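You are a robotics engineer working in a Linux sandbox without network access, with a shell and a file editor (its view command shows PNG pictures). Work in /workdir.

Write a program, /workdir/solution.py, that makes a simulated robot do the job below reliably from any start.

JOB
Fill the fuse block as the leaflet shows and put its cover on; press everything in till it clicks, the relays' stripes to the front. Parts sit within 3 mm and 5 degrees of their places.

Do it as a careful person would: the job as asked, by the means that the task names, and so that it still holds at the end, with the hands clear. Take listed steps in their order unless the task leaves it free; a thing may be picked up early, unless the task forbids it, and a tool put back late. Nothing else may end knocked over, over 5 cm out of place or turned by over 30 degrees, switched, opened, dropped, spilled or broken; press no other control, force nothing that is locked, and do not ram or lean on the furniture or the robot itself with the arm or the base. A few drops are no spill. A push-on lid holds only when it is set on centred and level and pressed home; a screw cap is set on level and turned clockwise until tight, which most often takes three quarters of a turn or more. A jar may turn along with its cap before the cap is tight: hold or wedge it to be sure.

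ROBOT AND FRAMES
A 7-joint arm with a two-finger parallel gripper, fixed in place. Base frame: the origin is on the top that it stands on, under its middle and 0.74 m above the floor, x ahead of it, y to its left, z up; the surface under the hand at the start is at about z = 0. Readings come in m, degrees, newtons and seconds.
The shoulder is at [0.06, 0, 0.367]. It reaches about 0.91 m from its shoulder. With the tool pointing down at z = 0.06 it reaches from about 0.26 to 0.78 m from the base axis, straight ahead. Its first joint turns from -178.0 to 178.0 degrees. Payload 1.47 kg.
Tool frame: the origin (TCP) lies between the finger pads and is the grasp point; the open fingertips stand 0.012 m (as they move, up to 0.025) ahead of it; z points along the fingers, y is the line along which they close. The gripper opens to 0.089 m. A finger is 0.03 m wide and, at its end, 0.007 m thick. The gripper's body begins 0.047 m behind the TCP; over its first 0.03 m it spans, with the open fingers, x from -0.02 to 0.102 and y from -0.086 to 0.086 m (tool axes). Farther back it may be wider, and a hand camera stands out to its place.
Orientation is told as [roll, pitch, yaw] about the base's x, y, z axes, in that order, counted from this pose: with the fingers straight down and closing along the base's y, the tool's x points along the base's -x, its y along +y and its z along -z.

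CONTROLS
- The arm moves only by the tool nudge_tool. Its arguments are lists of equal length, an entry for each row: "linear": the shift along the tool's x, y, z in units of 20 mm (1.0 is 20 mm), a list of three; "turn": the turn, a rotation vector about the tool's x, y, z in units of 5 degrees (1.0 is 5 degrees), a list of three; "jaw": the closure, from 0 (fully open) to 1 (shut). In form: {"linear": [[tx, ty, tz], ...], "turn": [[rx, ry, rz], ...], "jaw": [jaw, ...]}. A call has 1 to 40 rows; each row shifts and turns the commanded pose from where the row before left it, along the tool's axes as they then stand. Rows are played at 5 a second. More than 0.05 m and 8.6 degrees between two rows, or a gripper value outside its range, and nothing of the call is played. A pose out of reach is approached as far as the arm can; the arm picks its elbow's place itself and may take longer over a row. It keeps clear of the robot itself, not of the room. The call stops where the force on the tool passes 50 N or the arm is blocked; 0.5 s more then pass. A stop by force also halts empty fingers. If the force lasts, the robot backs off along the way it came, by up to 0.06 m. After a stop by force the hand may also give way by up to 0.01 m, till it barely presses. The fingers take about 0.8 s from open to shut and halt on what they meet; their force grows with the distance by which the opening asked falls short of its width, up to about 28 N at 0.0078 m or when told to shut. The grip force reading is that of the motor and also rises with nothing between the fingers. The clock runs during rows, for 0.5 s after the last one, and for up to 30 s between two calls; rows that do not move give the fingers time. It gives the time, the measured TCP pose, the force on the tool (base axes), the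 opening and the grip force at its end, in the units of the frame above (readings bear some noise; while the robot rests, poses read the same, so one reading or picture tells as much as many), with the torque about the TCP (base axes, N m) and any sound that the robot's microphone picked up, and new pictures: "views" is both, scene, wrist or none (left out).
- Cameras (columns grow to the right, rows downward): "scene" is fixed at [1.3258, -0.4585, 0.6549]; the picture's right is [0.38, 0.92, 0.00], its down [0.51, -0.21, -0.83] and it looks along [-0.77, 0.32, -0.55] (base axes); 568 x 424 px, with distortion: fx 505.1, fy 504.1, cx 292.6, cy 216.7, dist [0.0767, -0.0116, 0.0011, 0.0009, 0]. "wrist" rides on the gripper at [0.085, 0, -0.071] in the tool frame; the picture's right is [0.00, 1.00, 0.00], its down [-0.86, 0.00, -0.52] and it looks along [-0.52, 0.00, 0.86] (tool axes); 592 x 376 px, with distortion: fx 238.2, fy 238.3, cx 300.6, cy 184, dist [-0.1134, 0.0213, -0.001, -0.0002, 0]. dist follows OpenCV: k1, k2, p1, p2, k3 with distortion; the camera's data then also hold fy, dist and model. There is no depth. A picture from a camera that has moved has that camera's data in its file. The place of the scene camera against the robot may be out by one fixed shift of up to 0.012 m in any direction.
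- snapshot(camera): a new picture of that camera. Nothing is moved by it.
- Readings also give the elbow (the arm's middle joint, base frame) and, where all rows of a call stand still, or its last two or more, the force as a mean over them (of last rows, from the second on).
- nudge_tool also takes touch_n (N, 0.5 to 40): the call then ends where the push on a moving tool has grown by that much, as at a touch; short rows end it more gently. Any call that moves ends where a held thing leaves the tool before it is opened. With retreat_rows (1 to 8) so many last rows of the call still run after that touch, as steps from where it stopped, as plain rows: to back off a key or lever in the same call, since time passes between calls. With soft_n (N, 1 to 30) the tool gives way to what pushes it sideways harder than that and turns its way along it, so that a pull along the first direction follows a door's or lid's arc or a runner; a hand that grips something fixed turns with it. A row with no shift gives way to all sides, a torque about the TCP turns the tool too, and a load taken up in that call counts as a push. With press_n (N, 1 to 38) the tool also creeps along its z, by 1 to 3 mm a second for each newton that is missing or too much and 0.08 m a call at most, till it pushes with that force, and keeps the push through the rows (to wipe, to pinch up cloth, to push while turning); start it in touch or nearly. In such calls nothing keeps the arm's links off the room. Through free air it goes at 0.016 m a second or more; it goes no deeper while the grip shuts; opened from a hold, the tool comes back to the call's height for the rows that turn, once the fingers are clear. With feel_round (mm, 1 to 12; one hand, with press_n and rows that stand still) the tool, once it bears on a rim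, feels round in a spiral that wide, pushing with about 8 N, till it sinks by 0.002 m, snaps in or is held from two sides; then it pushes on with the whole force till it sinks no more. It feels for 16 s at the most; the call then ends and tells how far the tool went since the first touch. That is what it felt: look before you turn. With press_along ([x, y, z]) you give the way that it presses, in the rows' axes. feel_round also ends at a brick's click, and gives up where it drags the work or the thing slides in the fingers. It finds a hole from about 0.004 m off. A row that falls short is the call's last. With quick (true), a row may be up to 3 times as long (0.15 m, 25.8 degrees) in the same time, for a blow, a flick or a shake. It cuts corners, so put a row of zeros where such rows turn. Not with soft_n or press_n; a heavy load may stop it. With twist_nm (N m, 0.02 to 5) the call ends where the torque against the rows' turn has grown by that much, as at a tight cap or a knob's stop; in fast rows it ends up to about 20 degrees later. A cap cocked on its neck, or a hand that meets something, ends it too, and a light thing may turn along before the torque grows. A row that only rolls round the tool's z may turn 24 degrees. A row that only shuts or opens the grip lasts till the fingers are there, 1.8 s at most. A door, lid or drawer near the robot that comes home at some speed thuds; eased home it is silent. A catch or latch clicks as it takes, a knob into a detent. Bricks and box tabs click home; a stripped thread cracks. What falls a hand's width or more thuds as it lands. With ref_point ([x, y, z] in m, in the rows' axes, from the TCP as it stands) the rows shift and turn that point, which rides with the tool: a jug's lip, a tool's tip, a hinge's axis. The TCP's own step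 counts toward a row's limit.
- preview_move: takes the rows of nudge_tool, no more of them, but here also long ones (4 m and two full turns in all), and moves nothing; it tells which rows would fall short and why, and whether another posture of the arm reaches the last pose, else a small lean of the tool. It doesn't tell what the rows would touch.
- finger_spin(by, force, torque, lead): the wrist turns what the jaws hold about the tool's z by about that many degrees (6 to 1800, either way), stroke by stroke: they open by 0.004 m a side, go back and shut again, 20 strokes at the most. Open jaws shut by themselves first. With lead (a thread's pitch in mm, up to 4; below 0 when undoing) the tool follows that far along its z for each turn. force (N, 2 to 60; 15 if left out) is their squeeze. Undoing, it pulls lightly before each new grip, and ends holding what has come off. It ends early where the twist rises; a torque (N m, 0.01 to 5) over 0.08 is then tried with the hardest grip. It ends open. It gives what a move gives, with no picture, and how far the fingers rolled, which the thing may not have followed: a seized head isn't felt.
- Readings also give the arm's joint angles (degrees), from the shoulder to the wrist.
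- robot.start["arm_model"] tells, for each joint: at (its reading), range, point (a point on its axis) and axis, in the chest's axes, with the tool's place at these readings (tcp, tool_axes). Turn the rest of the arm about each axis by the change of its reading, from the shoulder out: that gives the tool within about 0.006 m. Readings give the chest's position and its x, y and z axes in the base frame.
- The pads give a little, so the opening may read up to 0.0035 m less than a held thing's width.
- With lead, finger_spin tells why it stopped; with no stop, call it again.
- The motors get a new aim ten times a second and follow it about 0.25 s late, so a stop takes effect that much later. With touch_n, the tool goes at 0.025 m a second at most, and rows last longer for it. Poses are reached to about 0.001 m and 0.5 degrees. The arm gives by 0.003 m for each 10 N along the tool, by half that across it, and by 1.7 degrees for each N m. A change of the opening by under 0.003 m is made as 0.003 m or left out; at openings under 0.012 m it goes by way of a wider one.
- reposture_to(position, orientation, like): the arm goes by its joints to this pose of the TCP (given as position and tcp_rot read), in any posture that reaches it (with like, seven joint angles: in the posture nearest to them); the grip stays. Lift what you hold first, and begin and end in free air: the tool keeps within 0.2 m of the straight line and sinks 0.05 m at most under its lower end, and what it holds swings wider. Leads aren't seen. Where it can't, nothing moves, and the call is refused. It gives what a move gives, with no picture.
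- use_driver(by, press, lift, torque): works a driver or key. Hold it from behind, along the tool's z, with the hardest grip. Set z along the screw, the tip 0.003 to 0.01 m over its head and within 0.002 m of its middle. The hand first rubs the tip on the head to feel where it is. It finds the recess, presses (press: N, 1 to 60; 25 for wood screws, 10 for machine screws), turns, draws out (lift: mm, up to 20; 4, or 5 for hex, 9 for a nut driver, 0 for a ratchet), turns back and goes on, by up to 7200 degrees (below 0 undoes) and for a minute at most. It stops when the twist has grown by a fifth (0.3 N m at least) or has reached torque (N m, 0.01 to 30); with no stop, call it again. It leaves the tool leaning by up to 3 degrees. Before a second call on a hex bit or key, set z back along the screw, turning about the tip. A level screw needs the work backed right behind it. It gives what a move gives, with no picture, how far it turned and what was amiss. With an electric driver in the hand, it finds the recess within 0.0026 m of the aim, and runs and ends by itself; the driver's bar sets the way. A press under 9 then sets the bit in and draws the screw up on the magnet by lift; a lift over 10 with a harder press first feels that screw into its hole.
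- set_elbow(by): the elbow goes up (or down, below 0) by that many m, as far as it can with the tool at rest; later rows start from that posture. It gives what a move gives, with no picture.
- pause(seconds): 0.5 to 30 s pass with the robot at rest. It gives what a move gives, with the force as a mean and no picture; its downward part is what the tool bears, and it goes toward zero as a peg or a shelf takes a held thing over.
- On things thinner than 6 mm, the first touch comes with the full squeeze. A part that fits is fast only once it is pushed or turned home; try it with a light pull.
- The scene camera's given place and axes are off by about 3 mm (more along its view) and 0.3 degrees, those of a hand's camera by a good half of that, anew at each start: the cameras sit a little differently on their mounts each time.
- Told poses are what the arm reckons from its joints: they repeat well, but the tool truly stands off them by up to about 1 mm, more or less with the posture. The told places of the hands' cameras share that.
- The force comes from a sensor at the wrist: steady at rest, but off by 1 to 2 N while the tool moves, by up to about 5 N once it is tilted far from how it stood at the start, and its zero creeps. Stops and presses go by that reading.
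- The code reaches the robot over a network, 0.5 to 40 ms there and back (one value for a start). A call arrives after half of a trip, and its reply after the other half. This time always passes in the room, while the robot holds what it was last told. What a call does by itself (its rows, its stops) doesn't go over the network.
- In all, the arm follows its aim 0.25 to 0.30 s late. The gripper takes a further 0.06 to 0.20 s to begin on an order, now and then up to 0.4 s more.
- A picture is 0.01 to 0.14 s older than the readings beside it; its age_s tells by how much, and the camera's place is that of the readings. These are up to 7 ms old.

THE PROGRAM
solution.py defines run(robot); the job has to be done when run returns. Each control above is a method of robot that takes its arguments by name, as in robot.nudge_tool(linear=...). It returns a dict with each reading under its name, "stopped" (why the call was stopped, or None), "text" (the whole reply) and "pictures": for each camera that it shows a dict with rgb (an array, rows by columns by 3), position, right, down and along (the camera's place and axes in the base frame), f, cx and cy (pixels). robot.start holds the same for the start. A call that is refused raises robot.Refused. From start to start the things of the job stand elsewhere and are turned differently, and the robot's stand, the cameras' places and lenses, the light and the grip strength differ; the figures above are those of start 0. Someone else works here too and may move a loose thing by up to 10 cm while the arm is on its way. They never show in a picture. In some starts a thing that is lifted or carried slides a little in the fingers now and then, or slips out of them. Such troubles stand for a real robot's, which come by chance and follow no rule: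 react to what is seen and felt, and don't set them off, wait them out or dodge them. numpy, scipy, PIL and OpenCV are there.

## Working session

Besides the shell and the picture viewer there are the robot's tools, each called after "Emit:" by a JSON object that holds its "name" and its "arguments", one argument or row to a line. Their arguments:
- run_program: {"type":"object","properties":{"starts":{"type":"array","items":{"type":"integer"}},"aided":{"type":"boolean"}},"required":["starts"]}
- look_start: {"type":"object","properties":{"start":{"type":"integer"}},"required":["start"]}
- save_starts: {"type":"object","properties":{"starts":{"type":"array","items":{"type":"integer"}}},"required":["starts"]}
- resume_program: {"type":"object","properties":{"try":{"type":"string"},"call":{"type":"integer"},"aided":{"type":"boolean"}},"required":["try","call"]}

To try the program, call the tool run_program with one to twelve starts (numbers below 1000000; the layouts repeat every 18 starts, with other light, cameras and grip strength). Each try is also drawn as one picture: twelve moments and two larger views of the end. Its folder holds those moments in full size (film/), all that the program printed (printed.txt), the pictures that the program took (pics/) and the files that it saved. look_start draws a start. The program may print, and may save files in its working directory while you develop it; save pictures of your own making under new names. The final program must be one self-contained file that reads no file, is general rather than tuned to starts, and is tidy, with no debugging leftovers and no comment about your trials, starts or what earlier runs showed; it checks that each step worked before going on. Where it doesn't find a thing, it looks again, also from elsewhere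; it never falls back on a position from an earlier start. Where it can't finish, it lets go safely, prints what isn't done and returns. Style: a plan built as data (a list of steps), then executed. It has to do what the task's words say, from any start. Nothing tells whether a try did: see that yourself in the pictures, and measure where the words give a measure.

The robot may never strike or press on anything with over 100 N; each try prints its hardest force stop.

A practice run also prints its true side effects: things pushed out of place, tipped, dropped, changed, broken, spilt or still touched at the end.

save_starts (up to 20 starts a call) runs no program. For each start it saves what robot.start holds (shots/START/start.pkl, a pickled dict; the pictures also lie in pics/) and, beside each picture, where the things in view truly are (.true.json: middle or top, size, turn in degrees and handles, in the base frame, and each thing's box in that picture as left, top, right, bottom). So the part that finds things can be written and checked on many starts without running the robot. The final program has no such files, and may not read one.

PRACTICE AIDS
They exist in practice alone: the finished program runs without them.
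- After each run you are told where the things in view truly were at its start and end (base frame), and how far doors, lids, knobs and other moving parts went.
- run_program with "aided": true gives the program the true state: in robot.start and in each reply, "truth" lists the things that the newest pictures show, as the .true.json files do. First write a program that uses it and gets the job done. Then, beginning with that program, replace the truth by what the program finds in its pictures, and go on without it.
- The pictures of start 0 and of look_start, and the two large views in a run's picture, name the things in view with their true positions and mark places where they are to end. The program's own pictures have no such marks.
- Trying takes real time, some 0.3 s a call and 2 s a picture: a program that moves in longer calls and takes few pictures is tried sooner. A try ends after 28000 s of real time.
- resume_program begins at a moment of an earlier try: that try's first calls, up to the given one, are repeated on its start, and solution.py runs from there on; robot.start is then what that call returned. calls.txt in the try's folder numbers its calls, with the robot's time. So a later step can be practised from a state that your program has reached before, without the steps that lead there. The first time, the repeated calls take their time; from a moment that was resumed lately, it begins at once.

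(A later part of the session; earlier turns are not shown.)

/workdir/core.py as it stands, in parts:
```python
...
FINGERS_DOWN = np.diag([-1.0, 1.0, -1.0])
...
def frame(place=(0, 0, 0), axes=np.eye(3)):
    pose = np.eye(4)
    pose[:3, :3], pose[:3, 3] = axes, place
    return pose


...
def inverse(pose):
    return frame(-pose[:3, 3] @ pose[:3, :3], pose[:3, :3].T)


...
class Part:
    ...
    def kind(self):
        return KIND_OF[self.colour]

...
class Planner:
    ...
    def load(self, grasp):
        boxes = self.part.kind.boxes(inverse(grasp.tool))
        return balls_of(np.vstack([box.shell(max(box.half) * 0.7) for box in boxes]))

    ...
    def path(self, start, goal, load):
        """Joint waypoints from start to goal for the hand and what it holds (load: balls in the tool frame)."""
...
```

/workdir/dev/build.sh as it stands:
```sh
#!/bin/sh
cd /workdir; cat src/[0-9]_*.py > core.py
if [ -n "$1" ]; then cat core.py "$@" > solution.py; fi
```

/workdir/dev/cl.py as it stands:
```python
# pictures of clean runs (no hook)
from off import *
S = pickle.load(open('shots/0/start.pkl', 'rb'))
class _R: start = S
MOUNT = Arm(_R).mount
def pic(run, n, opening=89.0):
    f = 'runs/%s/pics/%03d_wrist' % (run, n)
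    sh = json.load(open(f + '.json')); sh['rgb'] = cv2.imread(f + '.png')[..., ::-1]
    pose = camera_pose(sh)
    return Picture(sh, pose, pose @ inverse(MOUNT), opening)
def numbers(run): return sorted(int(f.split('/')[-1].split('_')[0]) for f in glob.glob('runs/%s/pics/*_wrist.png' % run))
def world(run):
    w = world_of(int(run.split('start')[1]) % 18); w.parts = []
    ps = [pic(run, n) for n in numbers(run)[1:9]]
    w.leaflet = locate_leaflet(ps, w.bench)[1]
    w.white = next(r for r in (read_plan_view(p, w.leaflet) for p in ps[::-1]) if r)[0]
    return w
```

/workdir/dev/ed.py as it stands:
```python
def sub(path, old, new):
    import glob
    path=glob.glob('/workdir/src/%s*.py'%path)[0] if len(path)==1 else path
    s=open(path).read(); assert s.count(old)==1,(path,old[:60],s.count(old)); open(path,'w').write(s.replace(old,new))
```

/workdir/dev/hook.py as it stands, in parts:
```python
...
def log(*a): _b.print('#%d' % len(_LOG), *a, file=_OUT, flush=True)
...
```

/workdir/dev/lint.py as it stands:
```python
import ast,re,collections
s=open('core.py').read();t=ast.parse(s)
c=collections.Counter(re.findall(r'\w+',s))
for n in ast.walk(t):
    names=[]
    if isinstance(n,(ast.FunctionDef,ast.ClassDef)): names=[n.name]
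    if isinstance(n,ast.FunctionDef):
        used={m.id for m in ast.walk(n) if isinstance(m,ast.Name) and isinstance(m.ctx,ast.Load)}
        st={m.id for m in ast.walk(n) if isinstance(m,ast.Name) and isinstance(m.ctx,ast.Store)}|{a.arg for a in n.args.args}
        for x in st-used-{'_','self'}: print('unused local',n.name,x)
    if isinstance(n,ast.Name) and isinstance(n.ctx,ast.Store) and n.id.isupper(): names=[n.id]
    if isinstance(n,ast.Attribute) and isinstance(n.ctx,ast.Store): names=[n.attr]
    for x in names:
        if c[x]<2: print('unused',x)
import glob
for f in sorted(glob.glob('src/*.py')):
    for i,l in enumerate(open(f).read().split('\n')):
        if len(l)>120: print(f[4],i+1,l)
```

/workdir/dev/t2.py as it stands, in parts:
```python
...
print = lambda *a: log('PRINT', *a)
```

```bash
cd /workdir && sed -n '150,172p' runs/044_start199/out.txt | cut -c1-220; grep -n "" runs/044_start199/out.txt | sed -n '140,180p' | cut -c1-200 | head -5; cat dev/c19.py; sed -n '560,612p' runs/044_start199/calls.txt | cut -c1-260; ls runs/044_start199 runs/044_start199/pics | tail -30
```

```text
#599 sink 4 [ 3.8 -1.2  9.7]
#600 sink 14 7.1
#601 sink 20 7.1
#604 sink 4 [ 1.2 -0.2  8.4]
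#605 sink 14 7.2
#606 sink 20 7.0
#609 sink 4 [ 1.3 -0.1  8.8]
#610 sink 14 7.2
#611 sink 20 7.0
#614 sink 4 [ 1.1 -0.   8.4]
#615 sink 14 7.2
#616 sink 20 7.0
#619 sink 4 [ 1.2 -0.   8.3]
#620 sink 14 7.3
#624 sink 4 [ 1.2 -0.3  8.6]
#625 sink 14 7.1
#626 sink 20 6.8
#630 sink 4 [-1.6 -0.2  8.1]
#631 sink 14 7.2
#635 sink 4 [ 2.9 -0.6  9.2]
#636 sink 14 7.2
#637 sink 20 7.0
#641 sink 4 [ 1.7 -0.1  9.2]
140:#577 sink 14 7.5
141:#581 sink 4 [1.5 0.  9.1]
142:#582 sink 14 7.5
143:#583 sink 20 7.3
144:#587 sink 4 [-0.  -1.8  8.9]
from cl import *
run = sys.argv[1]; ns = [n for n in numbers(run) if int(sys.argv[2]) <= n <= int(sys.argv[3])]
ims = [label(cv2.resize(u8(pic(run, n)), None, fx=.42, fy=.42), str(n)) for n in ns]
vis.save('v/a.png', vis.tile(ims, 6))
560 968.3 s reposture_to
561 969.3 s nudge_tool
562 972.1 s nudge_tool
563 973.1 s nudge_tool
564 976.0 s nudge_tool
565 978.1 s nudge_tool
566 979.1 s nudge_tool
567 980.1 s nudge_tool
568 981.0 s nudge_tool
569 983.1 s nudge_tool
570 985.3 s nudge_tool
571 986.3 s nudge_tool
572 987.3 s nudge_tool
573 988.3 s nudge_tool
574 990.6 s nudge_tool
575 992.9 s nudge_tool
576 993.9 s nudge_tool
577 994.9 s nudge_tool
578 995.8 s nudge_tool
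579 997.9 s nudge_tool
580 1000.5 s nudge_tool
581 1003.2 s nudge_tool
582 1004.2 s nudge_tool
583 1005.2 s nudge_tool
584 1006.1 s nudge_tool
585 1008.0 s nudge_tool
586 1010.2 s nudge_tool
587 1013.0 s nudge_tool
588 1013.9 s nudge_tool
589 1014.9 s nudge_tool
590 1015.9 s nudge_tool
591 1017.5 s nudge_tool
592 1019.9 s nudge_tool
593 1022.7 s nudge_tool
594 1023.6 s nudge_tool
595 1024.6 s nudge_tool
596 1025.6 s nudge_tool
597 1027.3 s nudge_tool
598 1029.9 s nudge_tool
599 1032.6 s nudge_tool
600 1033.6 s nudge_tool
601 1034.6 s nudge_tool
602 1036.6 s nudge_tool
603 1038.9 s nudge_tool
604 1041.6 s nudge_tool
605 1042.6 s nudge_tool
606 1043.6 s nudge_tool
607 1045.5 s nudge_tool
608 1047.8 s nudge_tool
609 1050.5 s nudge_tool
610 1051.5 s nudge_tool
611 1052.5 s nudge_tool
612 1054.4 s nudge_tool
611_wrist.json
611_wrist.png
741_wrist.json
741_wrist.png
743_wrist.json
743_wrist.png
745_wrist.json
745_wrist.png
747_wrist.json
747_wrist.png
749_wrist.json
749_wrist.png
753_wrist.json
753_wrist.png
877_wrist.json
877_wrist.png
879_wrist.json
879_wrist.png
881_wrist.json
881_wrist.png
883_wrist.json
883_wrist.png
885_wrist.json
885_wrist.png
890_wrist.json
890_wrist.png
902_wrist.json
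902_wrist.png
920_wrist.json
920_wrist.png
```

```bash
cd /workdir && cat dev/t2.py dev/hook.py dev/t6.py; for r in runs/044_*; do echo $r; awk '/fit F8 DONE/{f=1} f' $r/out.txt | grep -c "sink 4"; awk '/fit F8 DONE/{f=1} f' $r/out.txt | grep "sink" | head -4 | tr '\n' ';'; echo; done
```

```text
def _wrap(cls, name, fmt=None):
    f = getattr(cls, name)
    def g(s, *a, **k):
        old = getattr(s.arm, 'tag', ''); s.arm.tag = name
        try: r = f(s, *a, **k)
        finally: s.arm.tag = old
        if fmt: log(name, fmt(s, r, *a))
        return r
    setattr(cls, name, g)
def _b3(s, pose): return apply(inverse(s.world.bench), pose[:3, 3])
def _terr(s, part):
    mid = apply(part.pose, (0, 0, {FUSE: -6.35, RELAY: -5.5, COVER: -20.5}[part.kind]))
    T = [np.array(t['centre']) * 1e3 for t in s.robot.truth or [] if part.kind.name in t['name']]
    return min((mid - c for c in T), key=np.linalg.norm) if T else ''
def _now(): return next(e[2]['t'] for e in _LOG[::-1] if e[2] and 't' in e[2])
_wrap(Looker, 'read_leaflet', lambda s, r: (_b3(s, s.world.leaflet), ''.join(c[:2] for c in s.layout.values()), _now()))
_wrap(Looker, 'survey', lambda s, r: ' '.join('%s%d' % (p.colour, p.sightings) for p in s.world.parts))
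_wrap(Looker, 'inspect', lambda s, r, p: '%s %s %s %s%s err %s' % (r, p.colour, rest_of(p.pose), _b3(s, p.pose), ' LEAN' * p.leaning + ' UPENDED' * bool(p.upended), _terr(s, p)))
_wrap(Worker, 'pick', lambda s, r, p, t: 'w%.0f/%.1f lean %.0f final %s goal %s d %s' % (t.grasp.width, s.arm.width, np.degrees(np.arcsin(-t.pick.pose[2, 0])), t.final, rest_of(t.goal), s.grasp.tool[:3, 3] - t.grasp.tool[:3, 3]))
for _n in ('stands_in', 'set_down', 'press_home', 'plug_in', 'recover'): _wrap(Worker, _n, (lambda s, r, *a: r) if _n == 'stands_in' else None)
_wrap(Worker, 'sink', lambda s, r, seat, f: '%d %s' % (f, (inverse(seat) @ s.held_pose())[:3, 3] if f == 4 else round(r, 1)))
_wrap(Worker, 'find_stray', lambda s, r, c, t: None if r is None else '%s %s %s' % (c, apply(inverse(s.world.bench), r).min(0), apply(inverse(s.world.bench), r).max(0)))
_wrap(Worker, 'sweep'); _wrap(Looker, 'find_leaning_cover', lambda s, r, n: r and (_b3(s, r.pose), np.degrees(np.arccos(r.pose[2, 2])), _terr(s, r)))
_stroke = Planner.stroke
def _sk(s, pts, tried):
    r = _stroke(s, pts, tried); B = inverse(s.world.bench)
    log('stroke', r and '%s z%s y%s way %s' % (apply(B @ r[0].pose, (0, 0, tip_z(0))), B[:3, :3] @ r[0].pose[:3, 2], B[:3, :3] @ r[0].pose[:3, 1], B[:3, :3] @ r[1]))
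    return r
Planner.stroke = _sk
_wrap(Worker, 'drag', lambda s, r, p, m: _b3(s, p.pose))
_wrap(Worker, 'fit', lambda s, r, k: '%s DONE t=%.0f' % (k.name, _now()))
_st = still_there
def still_there(picture, colour, pose):
    r = _st(picture, colour, pose); _PICS[-1].update(expected=pose, colour=colour)
    log('  there', r, 'clar %.2f' % clarity(picture, KIND_OF[colour], pose), 'share %.2f' % (colour_share(picture, colour, pose[None])[0] if colour in picture.shares else -1))
    return r
_shift = Arm.shift
def _sh(s, by, **k):
    f0 = s.force; r = _shift(s, by, **k); tag = getattr(s, 'tag', '')
    if tag == 'set_down' and k.get('touch'): log('  down', r, 'z %.1f' % _W[0].held_pose()[2, 3], 'F', s.force - f0)
    if tag == 'sweep' and k.get('touch'): log('  swept', 'STOPPED' * bool(r), apply(inverse(_W[0].world.bench), s.pose[:3, 3]), 'F', s.force - f0)
    if tag == 'press_home': _PR.append('%.1f/%.0f%s' % (s.pose[2, 3] - tip_z(0), s.force[2], '*' * bool(_LOG[-1][2].get('heard'))))
    if tag == 'press_home' and k.get('touch') == 2.5: log('  press', ' '.join(_PR)); _PR.clear()
    return r
Arm.shift = _sh; _PR = []; _W = []
_STATES = {}
_adv = Worker.advance
def _a(s, socket, part, margin):
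    _STATES[len(_LOG)] = _pickle.dumps((socket.name, s.world, {k.name: v for k, v in s.layout.items()}, s.arm.mount, s.arm.told_mount, s.arm.opening, s.near) if 0 else
        (socket.name, [(p.colour, p.pose, p.range, p.sightings, p.leaning, p.seated) for p in s.world.parts], {k.name: v for k, v in s.layout.items()}, s.arm.opening, s.near))
    return _adv(s, socket, part, margin)
Worker.advance = _a
_init = Looker.__init__
def _i(s, robot): _init(s, robot); _W.append(s)
Looker.__init__ = _i
_run = run
def run(robot):
    try: _run(_Spy(robot))
    except Exception: log(_tb.format_exc())
    _pickle.dump([(p.colour, p.pose, p.seated) for p in _W[0].world.parts], open('parts.pkl', 'wb'))
    _pickle.dump(_STATES, open('states.pkl', 'wb'))
    _dump(_W[0]); log('END', _now())
print = lambda *a: log('PRINT', *a)


# ======== development hook (not part of the final program)
import pickle as _pickle, time as _time, builtins as _b, traceback as _tb
_OUT = open('out.txt', 'w')
_LOG, _PICS = [], []
np.set_printoptions(precision=1, suppress=True, linewidth=200)
def log(*a): _b.print('#%d' % len(_LOG), *a, file=_OUT, flush=True)
class _Spy:
    def __init__(s, robot): s._r, s.start, s.Refused, s.truth = robot, robot.start, robot.Refused, robot.start.get('truth')
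    def __getattr__(s, name):
        def call(**k):
            try: r = getattr(s._r, name)(**k)
            except s.Refused as e:
                _LOG.append((name, k, None)); log('REFUSED', name, str(e)[:200]); raise
            if r.get('truth'): s.truth = r['truth']
            _LOG.append((name, k, {a: ({n: {x: y for x, y in p.items() if x != 'rgb'} for n, p in b.items()} if a == 'pictures' else b) for a, b in r.items() if a != 'text'}))
            if name == 'reposture_to':
                dq = np.abs(np.array(r['joint angles']) - k['like']).max()
                if dq > 20 or r['stopped']: log('swing off', dq, r['stopped'], np.array(k['like']), r['joint angles'])
            elif r.get('heard') and 'snap' not in str(r['heard']): log('heard', r['heard'])
            return r
        return call
_picture = Arm.picture
def _pic(s):
    p = _picture(s); p.n = len(_LOG)
    _PICS.append(dict(n=len(_LOG), tool=p.tool, mount=s.mount, told=s.told_mount, opening=p.opening, shot=_LOG[-1][2]['pictures']['wrist'], truth=_LOG[-1][2].get('truth'),
                      png=cv2.imencode('.png', p.rgb.astype(np.uint8)[..., ::-1])[1], tag=getattr(s, 'tag', '')))
    return p
Arm.picture = _pic
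_calibrate = calibrate
def calibrate(*a):
    r = _calibrate(*a); e = inverse(a[2]) @ r[2]; h = inverse(r[0]) @ r[1]
    log('calib', len(a[0]), 'bench', r[0][:3, 3].round(2).tolist(), round(heading_of(r[0][:, 0]), 2), 'holder', h[:2, 3], 'mount', e[:3, 3], turn_between(a[2], r[2]).round(2).tolist(), 'agree', r[3])
    return r
def _dump(w):
    _pickle.dump(dict(log=_LOG, pics=_PICS, bench=w.world.bench, holder=w.world.holder, leaflet=w.world.leaflet, white=w.world.white, mount=w.arm.mount), open('log.pkl', 'wb'))


# ======== dev: cover only
SOCKETS_ALL = SOCKETS
def _run(robot):
    w = Worker(robot); w.find_block(); w.read_leaflet(); w.survey(); w.fit(COVER_SEAT); w.withdraw()
runs/044_start199
41
#566 sink 4 [-0.3  0.1  7.2];#567 sink 14 7.2;#571 sink 4 [0.3 0.  7.5];#572 sink 14 7.2;
runs/044_start200
1
#597 sink 4 [ 0.7 -0.1  1.3];
runs/044_start202
1
#534 sink 4 [-0.1  0.4  1.1];
runs/044_start204
1
#603 sink 4 [0.1 0.5 1.2];
runs/044_start209
1
#621 sink 4 [ 0.2 -0.8  1.1];
runs/044_start210
1
#577 sink 4 [-0.3 -0.7  1.3];
runs/044_start212
1
#585 sink 4 [-0.4  0.6  1.2];
runs/044_start213
1
#597 sink 4 [ 0.1 -0.3  1.1];
runs/044_start215
1
#569 sink 4 [-0.  -0.3  2.9];
runs/044_start88
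1
#596 sink 4 [ 0.6 -0.2  1.2];
runs/044_start89
1
#552 sink 4 [ 0.1 -0.5  1. ];
runs/044_start95
1
#663 sink 4 [ 0.3 -0.4  0.8];
```

```bash
cd /workdir && sed -n '126,139p' runs/044_start199/out.txt | cut -c1-200; cat dev/cl.py | head -30; cat > dev/q1.py <<'E'
import sys, pickle
sys.path.insert(0, '/workdir')
from core import *
np.set_printoptions(precision=2, suppress=True, linewidth=200)
d = pickle.load(open('/workdir/runs/%s/log.pkl' % sys.argv[1], 'rb'))
B = inverse(d['bench'])
for n in range(int(sys.argv[2]), int(sys.argv[3])):
    name, k, r = d['log'][n - 1]
    if not r or 'position' not in r: print(n, name); continue
    axes = Rotation.from_euler('xyz', r['tcp_rot'], degrees=True).as_matrix() @ FINGERS_DOWN
    T = B @ frame(np.array(r['position']) * 1000, axes)
    print(n, name[:8], T[:3, 3], 'y', T[:3, 1].round(3) * 57.3, 'z', T[:3, 2] * 57.3, 'w %.1f' % (r['gripper_width'] * 1e3), 'F', B[:3, :3] @ r['ft_force'], 'T', B[:3, :3] @ r['torque'], r.get('heard') or '')
E
python dev/q1.py 044_start199 552 580; python dev/q1.py 044_start199 690 706;  python dev/q1.py 044_start199 824 840
```

```text
#526 stands_in True
#538   press 54.3/1 54.2/6 54.1/11 53.9/15 53.6/18 52.8/21 49.0/16* 49.3/0
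#539 fit F8 DONE t=926
#542 inspect True clear standing [355.6 -17.7  50.5] err 
#548 drag [427.4 104.1  50.5]
#551 inspect False clear standing [427.4 104.1  50.5] err 
#553 inspect True clear standing [414.7  78.6  50.5] err 
#557   there True clar 0.64 share -1.00
#559 pick w14/14.1 lean -0 final True goal standing d [ 0.  -0.  -0.3]
#566 sink 4 [-0.3  0.1  7.2]
#567 sink 14 7.2
#571 sink 4 [0.3 0.  7.5]
#572 sink 14 7.2
#576 sink 4 [ 0.2 -0.2  7.6]
# pictures of clean runs (no hook)
from off import *
S = pickle.load(open('shots/0/start.pkl', 'rb'))
class _R: start = S
MOUNT = Arm(_R).mount
def pic(run, n, opening=89.0):
    f = 'runs/%s/pics/%03d_wrist' % (run, n)
    sh = json.load(open(f + '.json')); sh['rgb'] = cv2.imread(f + '.png')[..., ::-1]
    pose = camera_pose(sh)
    return Picture(sh, pose, pose @ inverse(MOUNT), opening)
def numbers(run): return sorted(int(f.split('/')[-1].split('_')[0]) for f in glob.glob('runs/%s/pics/*_wrist.png' % run))
def world(run):
    w = world_of(int(run.split('start')[1]) % 18); w.parts = []
    ps = [pic(run, n) for n in numbers(run)[1:9]]
    w.leaflet = locate_leaflet(ps, w.bench)[1]
    w.white = next(r for r in (read_plan_view(p, w.leaflet) for p in ps[::-1]) if r)[0]
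    return w
552 repostur [368.28  91.8  212.48] y [-14.78 -55.35  -0.17] z [ 21.77  -5.63 -52.71] w 88.9 F [ 0.28  0.28 -0.2 ] T [-0.05  0.01 -0.05] 
553 snapshot
554 nudge_to [368.49  92.01 212.38] y [-14.78 -55.35  -0.11] z [ 21.74  -5.72 -52.71] w 26.4 F [ 0.35  0.35 -0.2 ] T [-0.06  0.   -0.05] 
555 repostur [414.5   78.85 109.08] y [-24.7  -51.74   0.11] z [ -0.13  -0.05 -57.3 ] w 26.4 F [ 0.    0.28 -0.4 ] T [-0.06 -0.03 -0.02] 
556 nudge_to [414.64  78.56  68.58] y [-24.7  -51.74   0.  ] z [ -0.09   0.04 -57.3 ] w 26.4 F [ 0.28  0.28 -0.2 ] T [-0.04  0.01 -0.02] 
557 snapshot
558 nudge_to [414.64  78.42  68.68] y [-24.7  -51.74   0.  ] z [  0.    0.  -57.3] w 14.1 F [ 0.07  0.21 -0.3 ] T [0.   0.01 0.  ] 
559 nudge_to [414.57  78.07 108.78] y [-24.7  -51.74   0.  ] z [  0.    0.  -57.3] w 14.1 F [ 0.07  0.21 -1.8 ] T [-0.03 -0.01 -0.02] 
560 repostur [414.49  77.29 238.58] y [-24.75 -51.68   0.  ] z [  0.    0.  -57.3] w 14.1 F [ 0.07  0.21 -1.8 ] T [-0.03 -0.01 -0.02] 
561 repostur [ -0.51  -0.07 276.88] y [57.3   0.11  0.  ] z [  0.   -0.2 -57.3] w 14.1 F [ 0.14  0.42 -1.6 ] T [-0.06 -0.01 -0.02] 
562 repostur [ -0.09  -0.5  146.68] y [57.3   0.11 -0.17] z [ -0.2  -0.  -57.3] w 14.1 F [ 0.07  0.21 -1.7 ] T [-0.04 -0.03  0.  ] 
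563 nudge_to [ -0.16  -0.43 146.98] y [57.3   0.11 -0.17] z [ -0.2  -0.  -57.3] w 14.1 F [ 0.    0.28 -1.6 ] T [-0.04 -0.03  0.  ] 
564 nudge_to [ -0.16  -0.   106.78] y [57.3   0.11 -0.17] z [ -0.2  -0.  -57.3] w 14.1 F [ 0.07  0.07 -1.5 ] T [-0.01 -0.01 -0.02] 
565 nudge_to [ -0.16  -0.   106.38] y [57.3   0.11 -0.17] z [ -0.2  -0.  -57.3] w 14.1 F [ 0.14  0.28 -1.4 ] T [-0.04  0.   -0.02] 
566 nudge_to [-0.23  0.07 96.08] y [57.3   0.11 -0.11] z [ -0.1  -0.  -57.3] w 14.1 F [0.   0.42 0.  ] T [-0.06 -0.08 -0.01] 
567 nudge_to [-0.3   0.28 96.08] y [57.3   0.11 -0.11] z [ -0.1  -0.1 -57.3] w 14.1 F [0.21 0.35 0.4 ] T [-0.11 -0.08 -0.02] 
568 nudge_to [ -0.02  -0.   101.78] y [57.3   0.11 -0.17] z [ -0.2  -0.  -57.3] w 14.1 F [-0.07  0.35 -1.6 ] T [-0.05 -0.02 -0.03] 
569 nudge_to [  1.04  -0.92 101.88] y [57.3   0.11 -0.17] z [ -0.2  -0.  -57.3] w 14.1 F [-0.07  0.21 -1.5 ] T [-0.04 -0.04 -0.02] 
570 nudge_to [  1.26  -1.   101.78] y [57.3   0.11 -0.17] z [ -0.2  -0.  -57.3] w 14.1 F [-0.07  0.21 -1.6 ] T [-0.04 -0.04 -0.02] 
571 nudge_to [ 0.41 -0.   96.38] y [57.3   0.11 -0.17] z [ -0.2  -0.  -57.3] w 14.1 F [-0.78  0.07 -0.2 ] T [-0.04 -0.07 -0.02] 
572 nudge_to [ 0.06  0.21 96.08] y [57.3   0.11  0.  ] z [  0.   -0.1 -57.3] w 14.1 F [-0.35  0.5   0.3 ] T [-0.1  -0.06 -0.02] 
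573 nudge_to [  1.82  -0.15 101.88] y [57.3   0.11  0.11] z [  0.1  -0.1 -57.3] w 14.1 F [-0.07  0.21 -1.8 ] T [-0.03 -0.04 -0.02] 
574 nudge_to [  1.54  -1.28 101.98] y [57.3   0.11  0.  ] z [  0.    0.  -57.3] w 14.1 F [-0.14  0.14 -1.6 ] T [-0.01 -0.04 -0.02] 
575 nudge_to [  1.54  -1.14 101.98] y [57.3   0.11  0.  ] z [  0.    0.  -57.3] w 14.1 F [-0.14  0.28 -1.7 ] T [-0.03 -0.04 -0.02] 
576 nudge_to [ 0.05 -0.22 96.48] y [57.3   0.11  0.29] z [  0.3  -0.1 -57.3] w 14.1 F [-0.92  0.64 -0.2 ] T [-0.04 -0.04 -0.02] 
577 nudge_to [-0.02 -0.15 96.38] y [57.3   0.11  0.29] z [  0.3  -0.2 -57.3] w 14.1 F [-0.63  0.78  0.7 ] T [-0.1  -0.03 -0.02] 
578 nudge_to [  1.47  -0.36 101.58] y [57.3   0.11  0.29] z [  0.3  -0.1 -57.3] w 14.1 F [-0.07  0.21 -1.7 ] T [-0.02 -0.04 -0.01] 
579 nudge_to [  3.24  -0.43 102.18] y [57.3 -0.   0. ] z [ -0.   -0.1 -57.3] w 14.1 F [-0.21  0.21 -1.2 ] T [-0.07  0.01 -0.02] 
690 repostur [ -44.84 -226.48  210.48] y [-40.34  40.68  -0.11] z [-15.91 -15.88 -52.71] w 88.9 F [0.14 0.28 0.2 ] T [-0.02 -0.01 -0.02] 
691 snapshot
692 nudge_to [ -44.98 -226.76  210.38] y [-40.34  40.68  -0.11] z [-15.85 -15.82 -52.74] w 26.8 F [0.07 0.35 0.3 ] T [-0.03 -0.01 -0.02] 
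693 repostur [ -80.05 -259.29  108.78] y [-55.29 -15.01  -0.29] z [  0.29   0.08 -57.3 ] w 26.8 F [-0.07  0.64  0.3 ] T [-0.11 -0.02 -0.03] 
694 nudge_to [ -79.69 -259.51   69.18] y [-55.29 -14.9   -0.17] z [  0.19   0.05 -57.3 ] w 26.8 F [0.07 0.35 0.  ] T [-0.06 -0.01 -0.02] 
695 snapshot
696 nudge_to [ -79.55 -259.51   69.28] y [-55.29 -14.9   -0.17] z [  0.19   0.05 -57.3 ] w 14.1 F [0.57 0.42 1.  ] T [-0.18 -0.16  0.01] 
697 nudge_to [ -78.99 -259.37  108.68] y [-55.29 -14.9   -0.17] z [  0.19   0.05 -57.3 ] w 14.1 F [ 0.    0.28 -1.3 ] T [-0.05 -0.02 -0.02] 
698 repostur [ -79.76 -259.15  239.38] y [-55.35 -14.84  -0.29] z [  0.29   0.08 -57.3 ] w 14.1 F [-0.35  0.35 -0.9 ] T [-0.06 -0.08 -0.02] 
699 repostur [  0.13  -0.15 146.48] y [57.3  -0.11  0.11] z [  0.1   0.1 -57.3] w 14.1 F [ 0.14  0.14 -1.2 ] T [-0.02  0.01 -0.02] 
700 nudge_to [ -0.23   0.07 147.58] y [57.3  -0.    0.11] z [  0.1   0.1 -57.3] w 14.1 F [-0.07  0.35 -1.2 ] T [-0.06 -0.04 -0.02] 
701 nudge_to [ -0.16   0.42 107.08] y [57.3  -0.    0.11] z [  0.1   0.1 -57.3] w 14.1 F [ 0.07  0.35 -1.1 ] T [-0.06 -0.01 -0.01] 
702 nudge_to [ -0.16   0.42 107.18] y [57.3  -0.    0.11] z [  0.1   0.1 -57.3] w 14.1 F [-0.07  0.5  -1.1 ] T [-0.06 -0.04 -0.01] 
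703 nudge_to [-0.37  0.35 96.68] y [57.3 -0.   0. ] z [  0.    0.1 -57.3] w 14.1 F [0.  0.  0.3] T [-0.02  0.05 -0.02] 
704 nudge_to [-0.37  0.35 96.68] y [57.3 -0.   0. ] z [  0.    0.1 -57.3] w 14.1 F [0.   0.42 0.6 ] T [-0.04 -0.01 -0.04] 
705 nudge_to [ -0.09  -0.07 102.58] y [57.3  -0.    0.11] z [  0.1  -0.  -57.3] w 14.1 F [-0.14  0.28 -1.2 ] T [-0.03 -0.04 -0.03] 
824 snapshot
825 nudge_to [ -44.91 -226.27  209.18] y [-40.57  40.45  -0.29] z [-15.62 -16.04 -52.74] w 26.8 F [ 0.28 -0.    0.5 ] T [ 0.02  0.01 -0.03] 
826 repostur [ -79.98 -259.36  108.08] y [-55.41 -14.61  -0.11] z [  0.07   0.12 -57.3 ] w 26.8 F [0.21 0.07 0.5 ] T [ 0.    0.01 -0.02] 
827 nudge_to [ -79.76 -259.44   68.78] y [-55.47 -14.44   0.  ] z [ -0.03   0.1  -57.3 ] w 26.8 F [0.42 0.14 0.6 ] T [-0.03  0.03 -0.01] 
828 snapshot
829 nudge_to [ -79.76 -259.44   68.88] y [-55.47 -14.44   0.  ] z [ -0.03   0.1  -57.3 ] w 14.1 F [0.21 0.21 0.6 ] T [-0.05  0.05 -0.02] 
830 nudge_to [ -79.55 -259.22  108.78] y [-55.47 -14.44   0.  ] z [ -0.03   0.1  -57.3 ] w 14.1 F [ 0.28 -0.   -0.9 ] T [ 0.    0.01 -0.02] 
831 repostur [ -80.12 -259.08  238.78] y [-55.47 -14.44   0.  ] z [ -0.03   0.1  -57.3 ] w 14.1 F [ 0.35  0.35 -0.8 ] T [-0.06  0.04 -0.01] 
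832 repostur [  0.06   0.07 147.28] y [57.3  -0.11  0.  ] z [  0.    0.1 -57.3] w 14.1 F [ 0.21  0.07 -0.8 ] T [-0.01  0.01 -0.02] 
833 nudge_to [ -0.02  -0.   146.78] y [57.3 -0.   0. ] z [  0.    0.1 -57.3] w 14.1 F [ 0.35  0.07 -0.8 ] T [-0.02  0.02 -0.02] 
834 nudge_to [  0.13  -0.29 106.88] y [57.3 -0.   0. ] z [  0.    0.1 -57.3] w 14.1 F [ 0.21  0.07 -0.8 ] T [-0.02  0.01 -0.01] 
835 nudge_to [  0.05  -0.22 107.08] y [57.3  -0.   -0.11] z [ -0.1   0.1 -57.3] w 14.1 F [ 0.35  0.07 -0.8 ] T [-0.02  0.02 -0.01] 
836 nudge_to [ -0.08   0.63 106.78] y [57.3  -0.   -0.11] z [ -0.1   0.1 -57.3] w 14.1 F [ 0.35  0.35 -0.6 ] T [-0.07  0.03 -0.02] 
837 nudge_to [-0.16  0.28 90.28] y [57.3  -0.11  0.  ] z [ -0.   -0.1 -57.3] w 14.1 F [ 0.42 -0.28  0.2 ] T [-0.11 -0.01 -0.01] 
838 nudge_to [-0.16  0.28 90.28] y [57.3  -0.11  0.  ] z [ -0.   -0.1 -57.3] w 18.5 F [0.42 0.14 0.6 ] T [-0.02  0.04 -0.01] 
839 nudge_to [  0.62   0.63 146.78] y [57.3  -0.11  0.  ] z [  0.    0.  -57.3] w 18.5 F [0.28 0.14 0.5 ] T [-0.04  0.02 -0.01] 
```

```bash
cd /workdir && python dev/q1.py 044_start199 672 682 | cut -c1-150; python dev/q1.py 044_start199 805 815 | cut -c1-150; cat runs/044_start199/printed.txt | tail -20; ls runs/044_start199; grep -il "cover" shots/1/*.json shots/1/pics/*.json | head
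```

```text
672 nudge_to [ 0.41  0.42 95.48] y [57.3   0.06 -0.52] z [ -0.5   -0.9  -57.29] w 14.1 F [-0.57 -0.14  2.  ] T [-0.13 -0.01 -0.01] 
673 nudge_to [  0.55   0.28 101.38] y [57.3 -0.  -0.4] z [ -0.4   -0.7  -57.29] w 14.1 F [ 0.    0.42 -1.2 ] T [-0.06 -0.02 -0.01] 
674 nudge_to [  0.98   1.41 144.68] y [57.3  -0.   -0.52] z [ -0.5   -0.7  -57.29] w 14.1 F [-0.07  0.35 -1.4 ] T [-0.05 -0.04 -0.02] 
675 repostur [ -79.06 -261.7   146.98] y [55.35 14.84 -0.11] z [ -0.12   0.07 -57.3 ] w 14.1 F [ 0.07  0.49 -1.1 ] T [-0.1  -0.01 -0.02] 
676 nudge_to [ -79.76 -259.72  146.58] y [55.41 14.61 -0.11] z [ -0.12   0.07 -57.3 ] w 14.1 F [ 0.    0.42 -1.4 ] T [-0.06 -0.02 -0.02] 
677 nudge_to [ -79.77 -260.42   84.18] y [55.35 14.73 -0.11] z [ -0.12   0.07 -57.3 ] w 14.1 F [ 0.07  0.35 -1.1 ] T [-0.06 -0.01 -0.02] 
678 nudge_to [ -80.69 -260.64   74.78] y [55.35 14.73 -0.17] z [ -0.19  -0.05 -57.3 ] w 14.1 F [ 0.    0.42 -0.2 ] T [-0.14  0.03  0.  ] 
679 nudge_to [ -79.76 -259.58   74.78] y [55.35 14.73 -0.17] z [ -0.19  -0.05 -57.3 ] w 24.4 F [0.07 0.35 0.1 ] T [-0.05 -0.01 -0.01] 
680 nudge_to [ -79.62 -259.72  146.68] y [55.35 14.73 -0.17] z [ -0.19  -0.05 -57.3 ] w 24.4 F [0.   0.28 0.  ] T [-0.04 -0.02 -0.02] 
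681 repostur [ -81.24 -255.54  228.98] y [-53.92 -19.37   0.11] z [  2.57  -7.44 -56.76] w 24.4 F [-0.07  0.35  0.1 ] T [-0.06 -0.03 -0.03] 
805 nudge_to [ 0.41 -0.43 95.68] y [57.3  -0.4  -0.57] z [ -0.6    0.6  -57.29] w 14.1 F [-0.21 -0.21  1.1 ] T [-0.01 -0.01 -0.02] 
806 nudge_to [  1.68  -1.42 102.08] y [57.3  -0.4  -0.69] z [ -0.7   0.1 -57.3] w 14.1 F [ 0.28 -0.   -0.7 ] T [-0.01  0.02 -0.02] 
807 nudge_to [  1.47  -0.93 143.88] y [57.3  -0.29 -0.69] z [ -0.7   0.1 -57.3] w 14.1 F [ 0.21 -0.07 -0.9 ] T [ 0.    0.01 -0.02] 
808 repostur [ -79.62 -260.28  146.98] y [-55.35 -14.73   0.11] z [ -0.1   -0.03 -57.3 ] w 14.1 F [ 0.35  0.07 -0.7 ] T [-0.01  0.02 -0.01] 
809 nudge_to [ -79.62 -260.    146.98] y [-55.41 -14.61   0.11] z [ -0.1   -0.03 -57.3 ] w 14.1 F [ 0.28  0.14 -0.8 ] T [-0.01  0.01 -0.01] 
810 nudge_to [ -80.47 -260.     84.98] y [-55.41 -14.61   0.11] z [ -0.1   -0.03 -57.3 ] w 14.1 F [ 0.28 -0.   -0.9 ] T [ 0.    0.03 -0.02] 
811 nudge_to [ -79.76 -259.72   75.68] y [-55.41 -14.61   0.11] z [ -0.1   -0.03 -57.3 ] w 14.1 F [ 0.21 -0.21 -0.8 ] T [ 0.03 -0.01 -0.02] 
812 nudge_to [ -79.76 -259.72   75.68] y [-55.41 -14.61   0.11] z [ -0.1   -0.03 -57.3 ] w 24.4 F [ 0.28 -0.    0.5 ] T [ 0.01  0.01 -0.02] 
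813 nudge_to [ -79.91 -259.86  146.78] y [-55.41 -14.55   0.11] z [ -0.1   -0.03 -57.3 ] w 24.4 F [ 0.35 -0.21  0.4 ] T [ 0.01  0.02 -0.01] 
814 repostur [ -80.39 -254.55  229.28] y [-53.8  -19.71   0.29] z [  2.51  -7.68 -56.73] w 24.4 F [ 0.49 -0.21  0.6 ] T [ 0.03  0.04 -0.03] 
calls.txt
film
film.png
log.pkl
out.txt
parts.pkl
pics
printed.txt
solution.py
states.pkl
shots/1/pics/000_scene.true.json
shots/1/pics/000_wrist.true.jsongrep: shots/1/*.json: No such file or directory
```

```bash
cd /workdir && for r in runs/*/out.txt; do d=$(dirname $r); if grep -q "fit block DONE" $r; then n=$(awk '/fit F8 DONE/{f=1} f' $r | grep -c "sink 4"); [ $n -eq 0 ] && n=$(grep -c "sink 4" $r)c; echo "$n $(basename $d)"; fi; done | awk '{c[$1]++; if ($1!="1" && $1!="1c") l[$1]=l[$1]" "$2} END{for(k in c) print k, c[k], l[k]}' | sort -n
```

```text
0c 5  016_start11 016_start13 016_start17 016_start2 016_start8
1 73 
1c 11 
4 1  023_start62
5c 1  041_start1021
41 1  044_start199
```

```bash
cd /workdir && cat dev/fin.py; python dev/fin.py 044; grep -n "sink\|down\|PRINT" runs/041_start1021/out.txt | head -60 | cut -c1-120 | tr '\n' ';'
```

```text
from off import *
ims=[]
for d in sorted(glob.glob('runs/%s_*'%sys.argv[1]),key=lambda d:int(d.split('start')[1])):
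    n=pickle.load(open(d+'/log.pkl','rb'))['pics'][-1]['n'];D=load_run(d,lambda e:e['n']==n);p=D['pictures'][-1]
    im=np.nan_to_num(p.flatten(D['bench']@level(0,0,51),(105,75),0.7))[::-1];im=255*(im/max(im.max(),1))**0.8
    ims.append(label(u8(im),d[5:]))
vis.save('v/a.png',vis.tile(ims,4))
8:#35   down True z 54.4 F [0.2 0.  0. ];12:#52 sink 4 [-0.4  0.5  6.6];13:#56 sink 4 [-0.   0.4  6.5];14:#59 sink 4 [0.2 0.1 6.4];15:#63 sink 4 [-0.5 -2.4 12.3];16:#64 sink 14 6.4;17:#68 sink 4 [ 0.6 -1.1  8.1];18:#69 sink 14 6.9;19:#70 sink 20 5.2;
```

View /workdir/v/a.png

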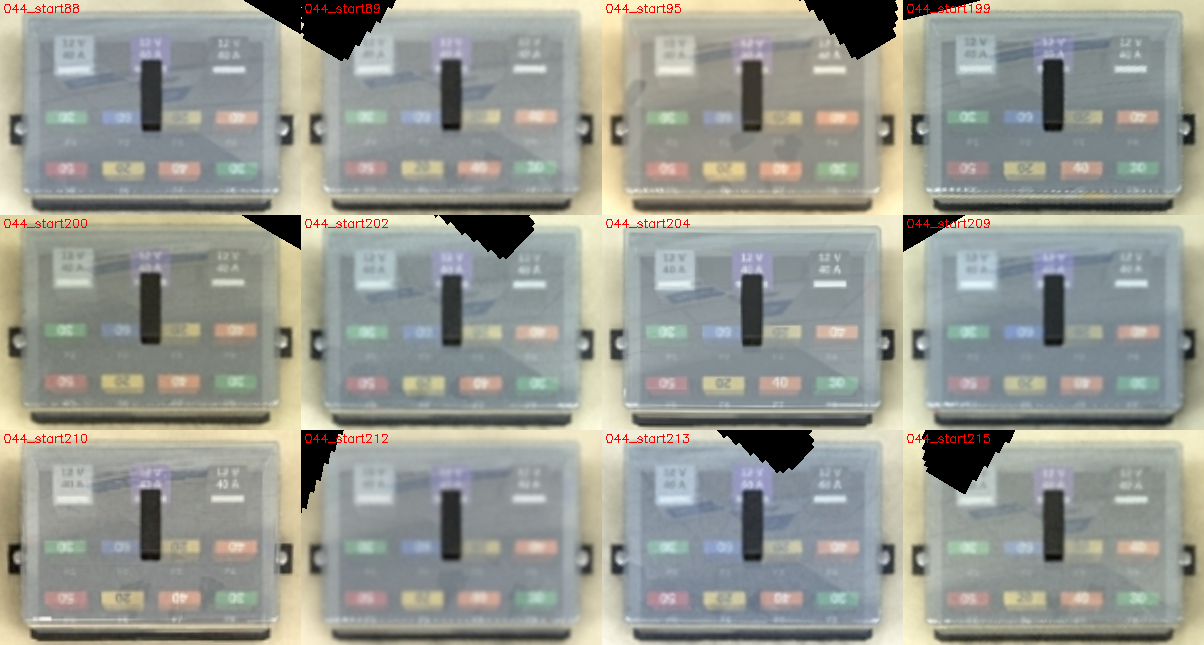

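```bash
cd /workdir/dev && PYTHONPATH=.:$PYTHONPATH python - <<'E'
from ed import sub
sub('2', """    grip, and how far when it has given way there; turns: the ways round in which it may be seated.
""", """    grip, and how far when it has given way there; turns: the ways round in which it may be seated; feels: how often
    its slots are felt for before it is gripped anew.
""")
sub('2', """    turns: tuple

    @property
    def half""", """    turns: tuple
    feels: int = 20

    @property
    def half""")
sub('2', "70.7, 8.0, 2.0, (1.5, 1.5), (0, 0), (0, 180))", "70.7, 8.0, 2.0, (1.5, 1.5), (0, 0), (0, 180), 7)")
sub('8', "        for _ in range(20):\n            start", "        for _ in range(part.kind.feels):\n            start")
E
cd /workdir && dev/build.sh && cp core.py solution.py && python dev/lint.py; awk 'length>120' solution.py | wc -l; grep -n "open(\|pickle\|truth\|import" solution.py; cat src/1_geometry.py src/7_worker.py
```

```text
unused run
0
6:import itertools
7:from dataclasses import dataclass, field
9:import cv2
10:import numpy as np
11:from scipy.optimize import least_squares
12:from scipy.spatial.transform import Rotation
"""Fills a fuse block as its leaflet shows and puts the cover on.

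Lengths are in millimetres and angles in degrees. A pose is a 4 x 4 matrix in the base frame.
The bench frame has its origin under the block's middle, x to the right and y to the back.
"""
import itertools
from dataclasses import dataclass, field

import cv2
import numpy as np
from scipy.optimize import least_squares
from scipy.spatial.transform import Rotation


class Trouble(Exception):
    """A step did not work out, and may be tried again."""


class Lost(Exception):
    """A step cannot be done."""


# ---------------------------------------------------------------- geometry

X, Y, Z = np.eye(3)
CORNERS = np.array(list(itertools.product((-1, 1), repeat=3)), float)
FINGERS_DOWN = np.diag([-1.0, 1.0, -1.0])


def rot(axis, angle):
    """Rotation matrices about axis 0, 1 or 2, for one angle or an array of them."""
    angle = np.radians(angle)
    i, j = (axis + 1) % 3, (axis + 2) % 3
    matrix = np.zeros(np.shape(angle) + (3, 3))
    matrix[..., axis, axis] = 1
    matrix[..., i, i] = matrix[..., j, j] = np.cos(angle)
    matrix[..., j, i] = np.sin(angle)
    matrix[..., i, j] = -np.sin(angle)
    return matrix


def frame(place=(0, 0, 0), axes=np.eye(3)):
    pose = np.eye(4)
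    pose[:3, :3], pose[:3, 3] = axes, place
    return pose


def level(x, y, z=0.0, yaw=0.0):
    return frame((x, y, z), rot(2, yaw))


def nudged(pose, change):
    """The pose shifted and turned along its own axes by six numbers."""
    return pose @ frame(change[:3], Rotation.from_rotvec(np.radians(change[3:])).as_matrix())


def moved(pose, shift):
    return frame(pose[:3, 3] + shift, pose[:3, :3])


def inverse(pose):
    return frame(-pose[:3, 3] @ pose[:3, :3], pose[:3, :3].T)


def apply(pose, points):
    return np.asarray(points, float) @ pose[:3, :3].T + pose[:3, 3]


def apply_each(poses, points):
    return points @ poses[:, :3, :3].transpose(0, 2, 1) + poses[:, None, :3, 3]


def apart(a, b):
    return float(np.linalg.norm(a[:3, 3] - b[:3, 3]))


def turn_between(a, b):
    return np.degrees(Rotation.from_matrix(a[:3, :3].T @ b[:3, :3]).as_rotvec())


def heading_of(vector):
    return float(np.degrees(np.arctan2(vector[1], vector[0])))


def tool_axes(heading, lean=0.0):
    """Fingers down with the camera looking along the heading; lean tips the fingers that way."""
    return rot(2, heading) @ rot(1, -lean) @ FINGERS_DOWN


def grid(*values):
    return np.array(list(itertools.product(*values)), float)


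@dataclass(eq=False)
class Box:
    pose: np.ndarray
    half: tuple
    rounding: float = 0.0

    def at(self, pose):
        return Box(pose @ self.pose, self.half, self.rounding)

    def corners(self, extra=0.0):
        return apply(self.pose, CORNERS * (np.array(self.half) + self.rounding + extra))

    def shell(self, spacing):
        """Points spread over the box's faces."""
        points = grid(*(np.linspace(-1, 1, 2 + int(2 * h / spacing)) for h in self.half))
        return apply(self.pose, points[np.abs(points).max(1) > 0.999] * self.half)


def slab(x, y, z, rounding=0.0):
    """A box from its ranges along the three axes."""
    ranges = np.array([x, y, z], float)
    return Box(frame(ranges.mean(1)), tuple(np.ptp(ranges, axis=1) / 2), rounding)


def post(x, y, z, radius):
    return slab((x, x), (y, y), z, radius)


def balls_of(points, radius=0.0):
    return np.column_stack([points, np.full(len(points), radius)])


def carry(pose, balls):
    return np.column_stack([apply(pose, balls[:, :3]), balls[:, 3]])


class Obstacles:
    """Boxes that tell how far a set of balls (x, y, z, radius) stays clear of them."""

    def __init__(self, boxes):
        self.axes = np.array([box.pose[:3, :3] for box in boxes])
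        self.middles = np.array([box.pose[:3, 3] for box in boxes])
        self.halves = np.array([box.half for box in boxes])
        self.roundings = np.array([box.rounding for box in boxes])
        corners = np.array([box.corners() for box in boxes])
        self.low, self.high = corners.min(1), corners.max(1)

    def gaps(self, balls, horizon=30.0):
        points, radii = balls[:, :3], balls[:, 3:]
        near = ((self.high > (points - radii).min(0) - horizon)
                & (self.low < (points + radii).max(0) + horizon)).all(1)
        if not near.any():
            return np.full(len(balls), horizon)
        beyond = np.abs((points - self.middles[near, None]) @ self.axes[near]) - self.halves[near, None]
        distance = np.linalg.norm(np.maximum(beyond, 0), axis=2) + np.minimum(beyond.max(2), 0)
        return np.minimum((distance - self.roundings[near, None]).min(0) - radii[:, 0], horizon)

    def gap(self, balls, horizon=30.0):
        return self.gaps(balls, horizon).min()


# ---------------------------------------------------------------- looking

SURVEY = [(330, 0), (60, 0), (-230, 40), (-130, -140)]
WIDER_SURVEY = [(150, -200), (-330, -120), (-280, 190), (0, 140), (250, 180), (420, -150), (-100, -280), (480, 80)]
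LEEWAY = np.array([0, 25, -25])
UNDER_STAND = [(120, -100, 0), (120, 50, 0), (120, 190, 0), (0, 190, 0), (0, -110, 0)]


class Looker:
    """Moves the hand through free air and finds out where things are."""

    def __init__(self, robot):
        self.robot, self.arm, self.world = robot, Arm(robot), World()
        self.held, self.grasp = None, None
        self.pictures, self.layout = [], {}

    def swing(self, joints):
        """Goes to a posture, in smaller pieces where the robot refuses. A posture that it cannot reach is barred."""
        if self.arm.swing(joints):
            return True
        if self.arm.stopped:
            self.world.barred += [joints] if 'blocked' in self.arm.stopped else []
            raise Trouble(f'the arm was stopped: {self.arm.stopped}')
        if np.abs(joints - self.arm.joints).max() < 15:
            self.world.barred.append(joints)
            return False
        return self.swing((self.arm.joints + joints) / 2) and self.swing(joints)

    def travel(self, joints):
        for _ in range(4):
            planner = Planner(self.world, self.held)
            load = hand_balls(max(self.arm.opening, self.arm.width))
            if self.held:
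                load = np.vstack([load, planner.load(self.grasp)])
            route = planner.path(self.arm.joints, joints, load)
            if route is None:
                break
            if all(self.swing(waypoint) for waypoint in route):
                return
        self.world.barred.append(joints)
        raise Trouble('the arm found no way')

    def view(self, target, distance, **options):
        """A picture of a point from about that distance, or None where there is no such view."""
        views = Planner(self.world).viewpoints(target, distance, self.arm.mount, self.arm.joints, **options)
        for joints in itertools.islice(views, 4):
            try:
                self.travel(joints)
            except Trouble:
                continue
            self.arm.grip(FULL_OPENING)
            return self.arm.picture()
        return None

    def look_at(self, target, distance, **options):
        picture = self.view(target, distance, **options)
        if picture:
            observe(self.world, picture)
        return picture

    def on_bench(self, x, y, z=0.0):
        return apply(self.world.bench, (x, y, z))

    def overviews(self):
        """Pictures that may show the block: those at hand first, then some from high places round the robot."""
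        scene = self.robot.start['pictures']['scene']
        yield Picture(scene, camera_pose(scene))
        yield self.arm.picture()
        for bearing in (0, 50, -50, 100, -100):
            self.world.bench = None
            yield self.view(rot(2, bearing) @ (450, 0, 330), 200)

    def find_block(self):
        self.arm.shift(Z * max(0.0, 370 - self.arm.pose[2, 3]), step=30)
        for overview in filter(None, self.overviews()):
            score, self.world.bench = rough_bench(overview)
            if score > 0.35 and self.measure_block():
                return
        raise Trouble('the block was not found')

    def measure_block(self):
        """Fits the block and the camera's mount to close pictures taken from different sides."""
        picture = self.view(self.on_bench(-40, -20), 340)
        score, bench = rough_bench(picture) if picture else (0, None)
        if score < 0.35:
            return False
        self.world.bench, self.pictures = bench, [picture]
        first = heading_of(-picture.tool[:3, 0])
        for x, y, turn in ((-110, 10, 0), (0, 0, 90), (20, 0, 180), (-60, 0, 270), (0, 0, 45), (0, 0, 225)):
            picture = self.view(self.on_bench(x, y, DECK_Z), 170, headings=first + turn + LEEWAY, slants=(0, 15))
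            self.pictures += [picture] if picture else []
            if len(self.pictures) >= 4 and self.adjust():
                return True
        return False

    def adjust(self):
        """Fits the block and the camera's mount to all pictures so far, and tells whether they agree."""
        bench, holder, mount, agreeing = calibrate(self.pictures, self.world.bench, self.arm.told_mount)
        if agreeing >= 40:
            self.world.bench, self.world.holder, self.arm.mount = bench, holder, mount
            self.pictures = [picture.remounted(mount) for picture in self.pictures]
        return agreeing >= 40

    def read_leaflet(self):
        fan = heading_of(self.world.bench[:, 1]) + np.array([0, 30, -30, 60, -60])
        for x in (30, -140, 200, -50, 110):
            picture = self.view(self.on_bench(x, 130, 90), 260, headings=fan, slants=(30, 45, 15))
            self.pictures += [picture] if picture else []
            score, leaflet = locate_leaflet(self.pictures, self.world.bench)
            if score < 0.9:
                continue
            self.world.leaflet = leaflet
            panel = leaflet @ SHEET_PLANE @ PLAN_VIEW
            for slants in ((45, 30), (30, 15)):
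                picture = self.view(panel[:3, 3] + panel[:3, 2] * 20, 190, headings=fan, slants=slants)
                reading = picture and read_plan_view(picture, leaflet)
                if reading:
                    self.world.white, self.layout = reading
                    return
            self.world.leaflet = None
        raise Trouble('the leaflet could not be read')

    def survey(self):
        self.pictures += filter(None, [self.view(self.on_bench(x, y), 340) for x, y in SURVEY])
        self.adjust()
        for picture in self.pictures:
            observe(self.world, picture)

    def inspect(self, part):
        """Measures a part from close by, and tells whether it is there."""
        pictures, options, distance = [], {}, 260 if part.kind is COVER else 190
        for _ in range(3):
            picture = self.look_at(part.place, distance, **options)
            if part not in self.world.parts:
                return False
            if picture is None:
                distance += 55
                continue
            pictures.append(picture)
            if measure(self.world, pictures, part) and convincing(picture, part.colour, part.pose):
                return True
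            options = {'headings': heading_of(-picture.tool[:3, 0]) + np.array([90, -90, 60, -60, 120, -120, 180]),
                       'slants': (25, 15, 35)}
            if len(pictures) > 1 and sum(convincing(seen, part.colour, part.pose) for seen in pictures) > 1:
                return True
        if any(convincing(seen, part.colour, part.pose) for seen in pictures):
            return True
        self.world.parts.remove(part)
        return False

    def find_leaning_cover(self, near):
        """The cover if it lies askew on something round a place, else None."""
        self.world.parts = [part for part in self.world.parts if part.kind is not COVER]
        views = (self.view(near * (1, 1, 0) + Z * 60, 260, headings=side + LEEWAY, slants=(15, 30))
                 for side in (0, 90, 180, 270))
        pictures = list(filter(None, views))
        pose = leaning_cover(self.world, pictures, near) if len(pictures) > 1 else None
        if pose is None:
            return None
        cover = Part('clear', pose, 0.0, 2, leaning=True)
        self.world.parts.append(cover)
        seated = min(apart(pose, seat) for seat in self.world.seats(COVER_SEAT)) < 6
        return cover if pose[2, 3] > COVER.resting_z(STANDING) + 4 and not seated else None

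    def find(self, colour, near):
        """A loose part of a colour, freshly measured, or None. It is sought round a place first, then everywhere."""
        everywhere = [self.on_bench(x, y) for x, y in SURVEY + WIDER_SURVEY]
        for target in [None, near, *everywhere, *np.array(UNDER_STAND), *everywhere[3::-1]]:
            if target is not None:
                self.look_at(target * (1, 1, 0), 300)
            for _ in range(4):
                loose = [part for part in self.world.parts if part.colour == colour and not part.seated]
                if not loose:
                    break
                part = min(loose, key=lambda part: np.linalg.norm(part.place - near) + 300 / part.sightings ** 2)
                near = part.place
                if self.inspect(part):
                    return part
        return None
```

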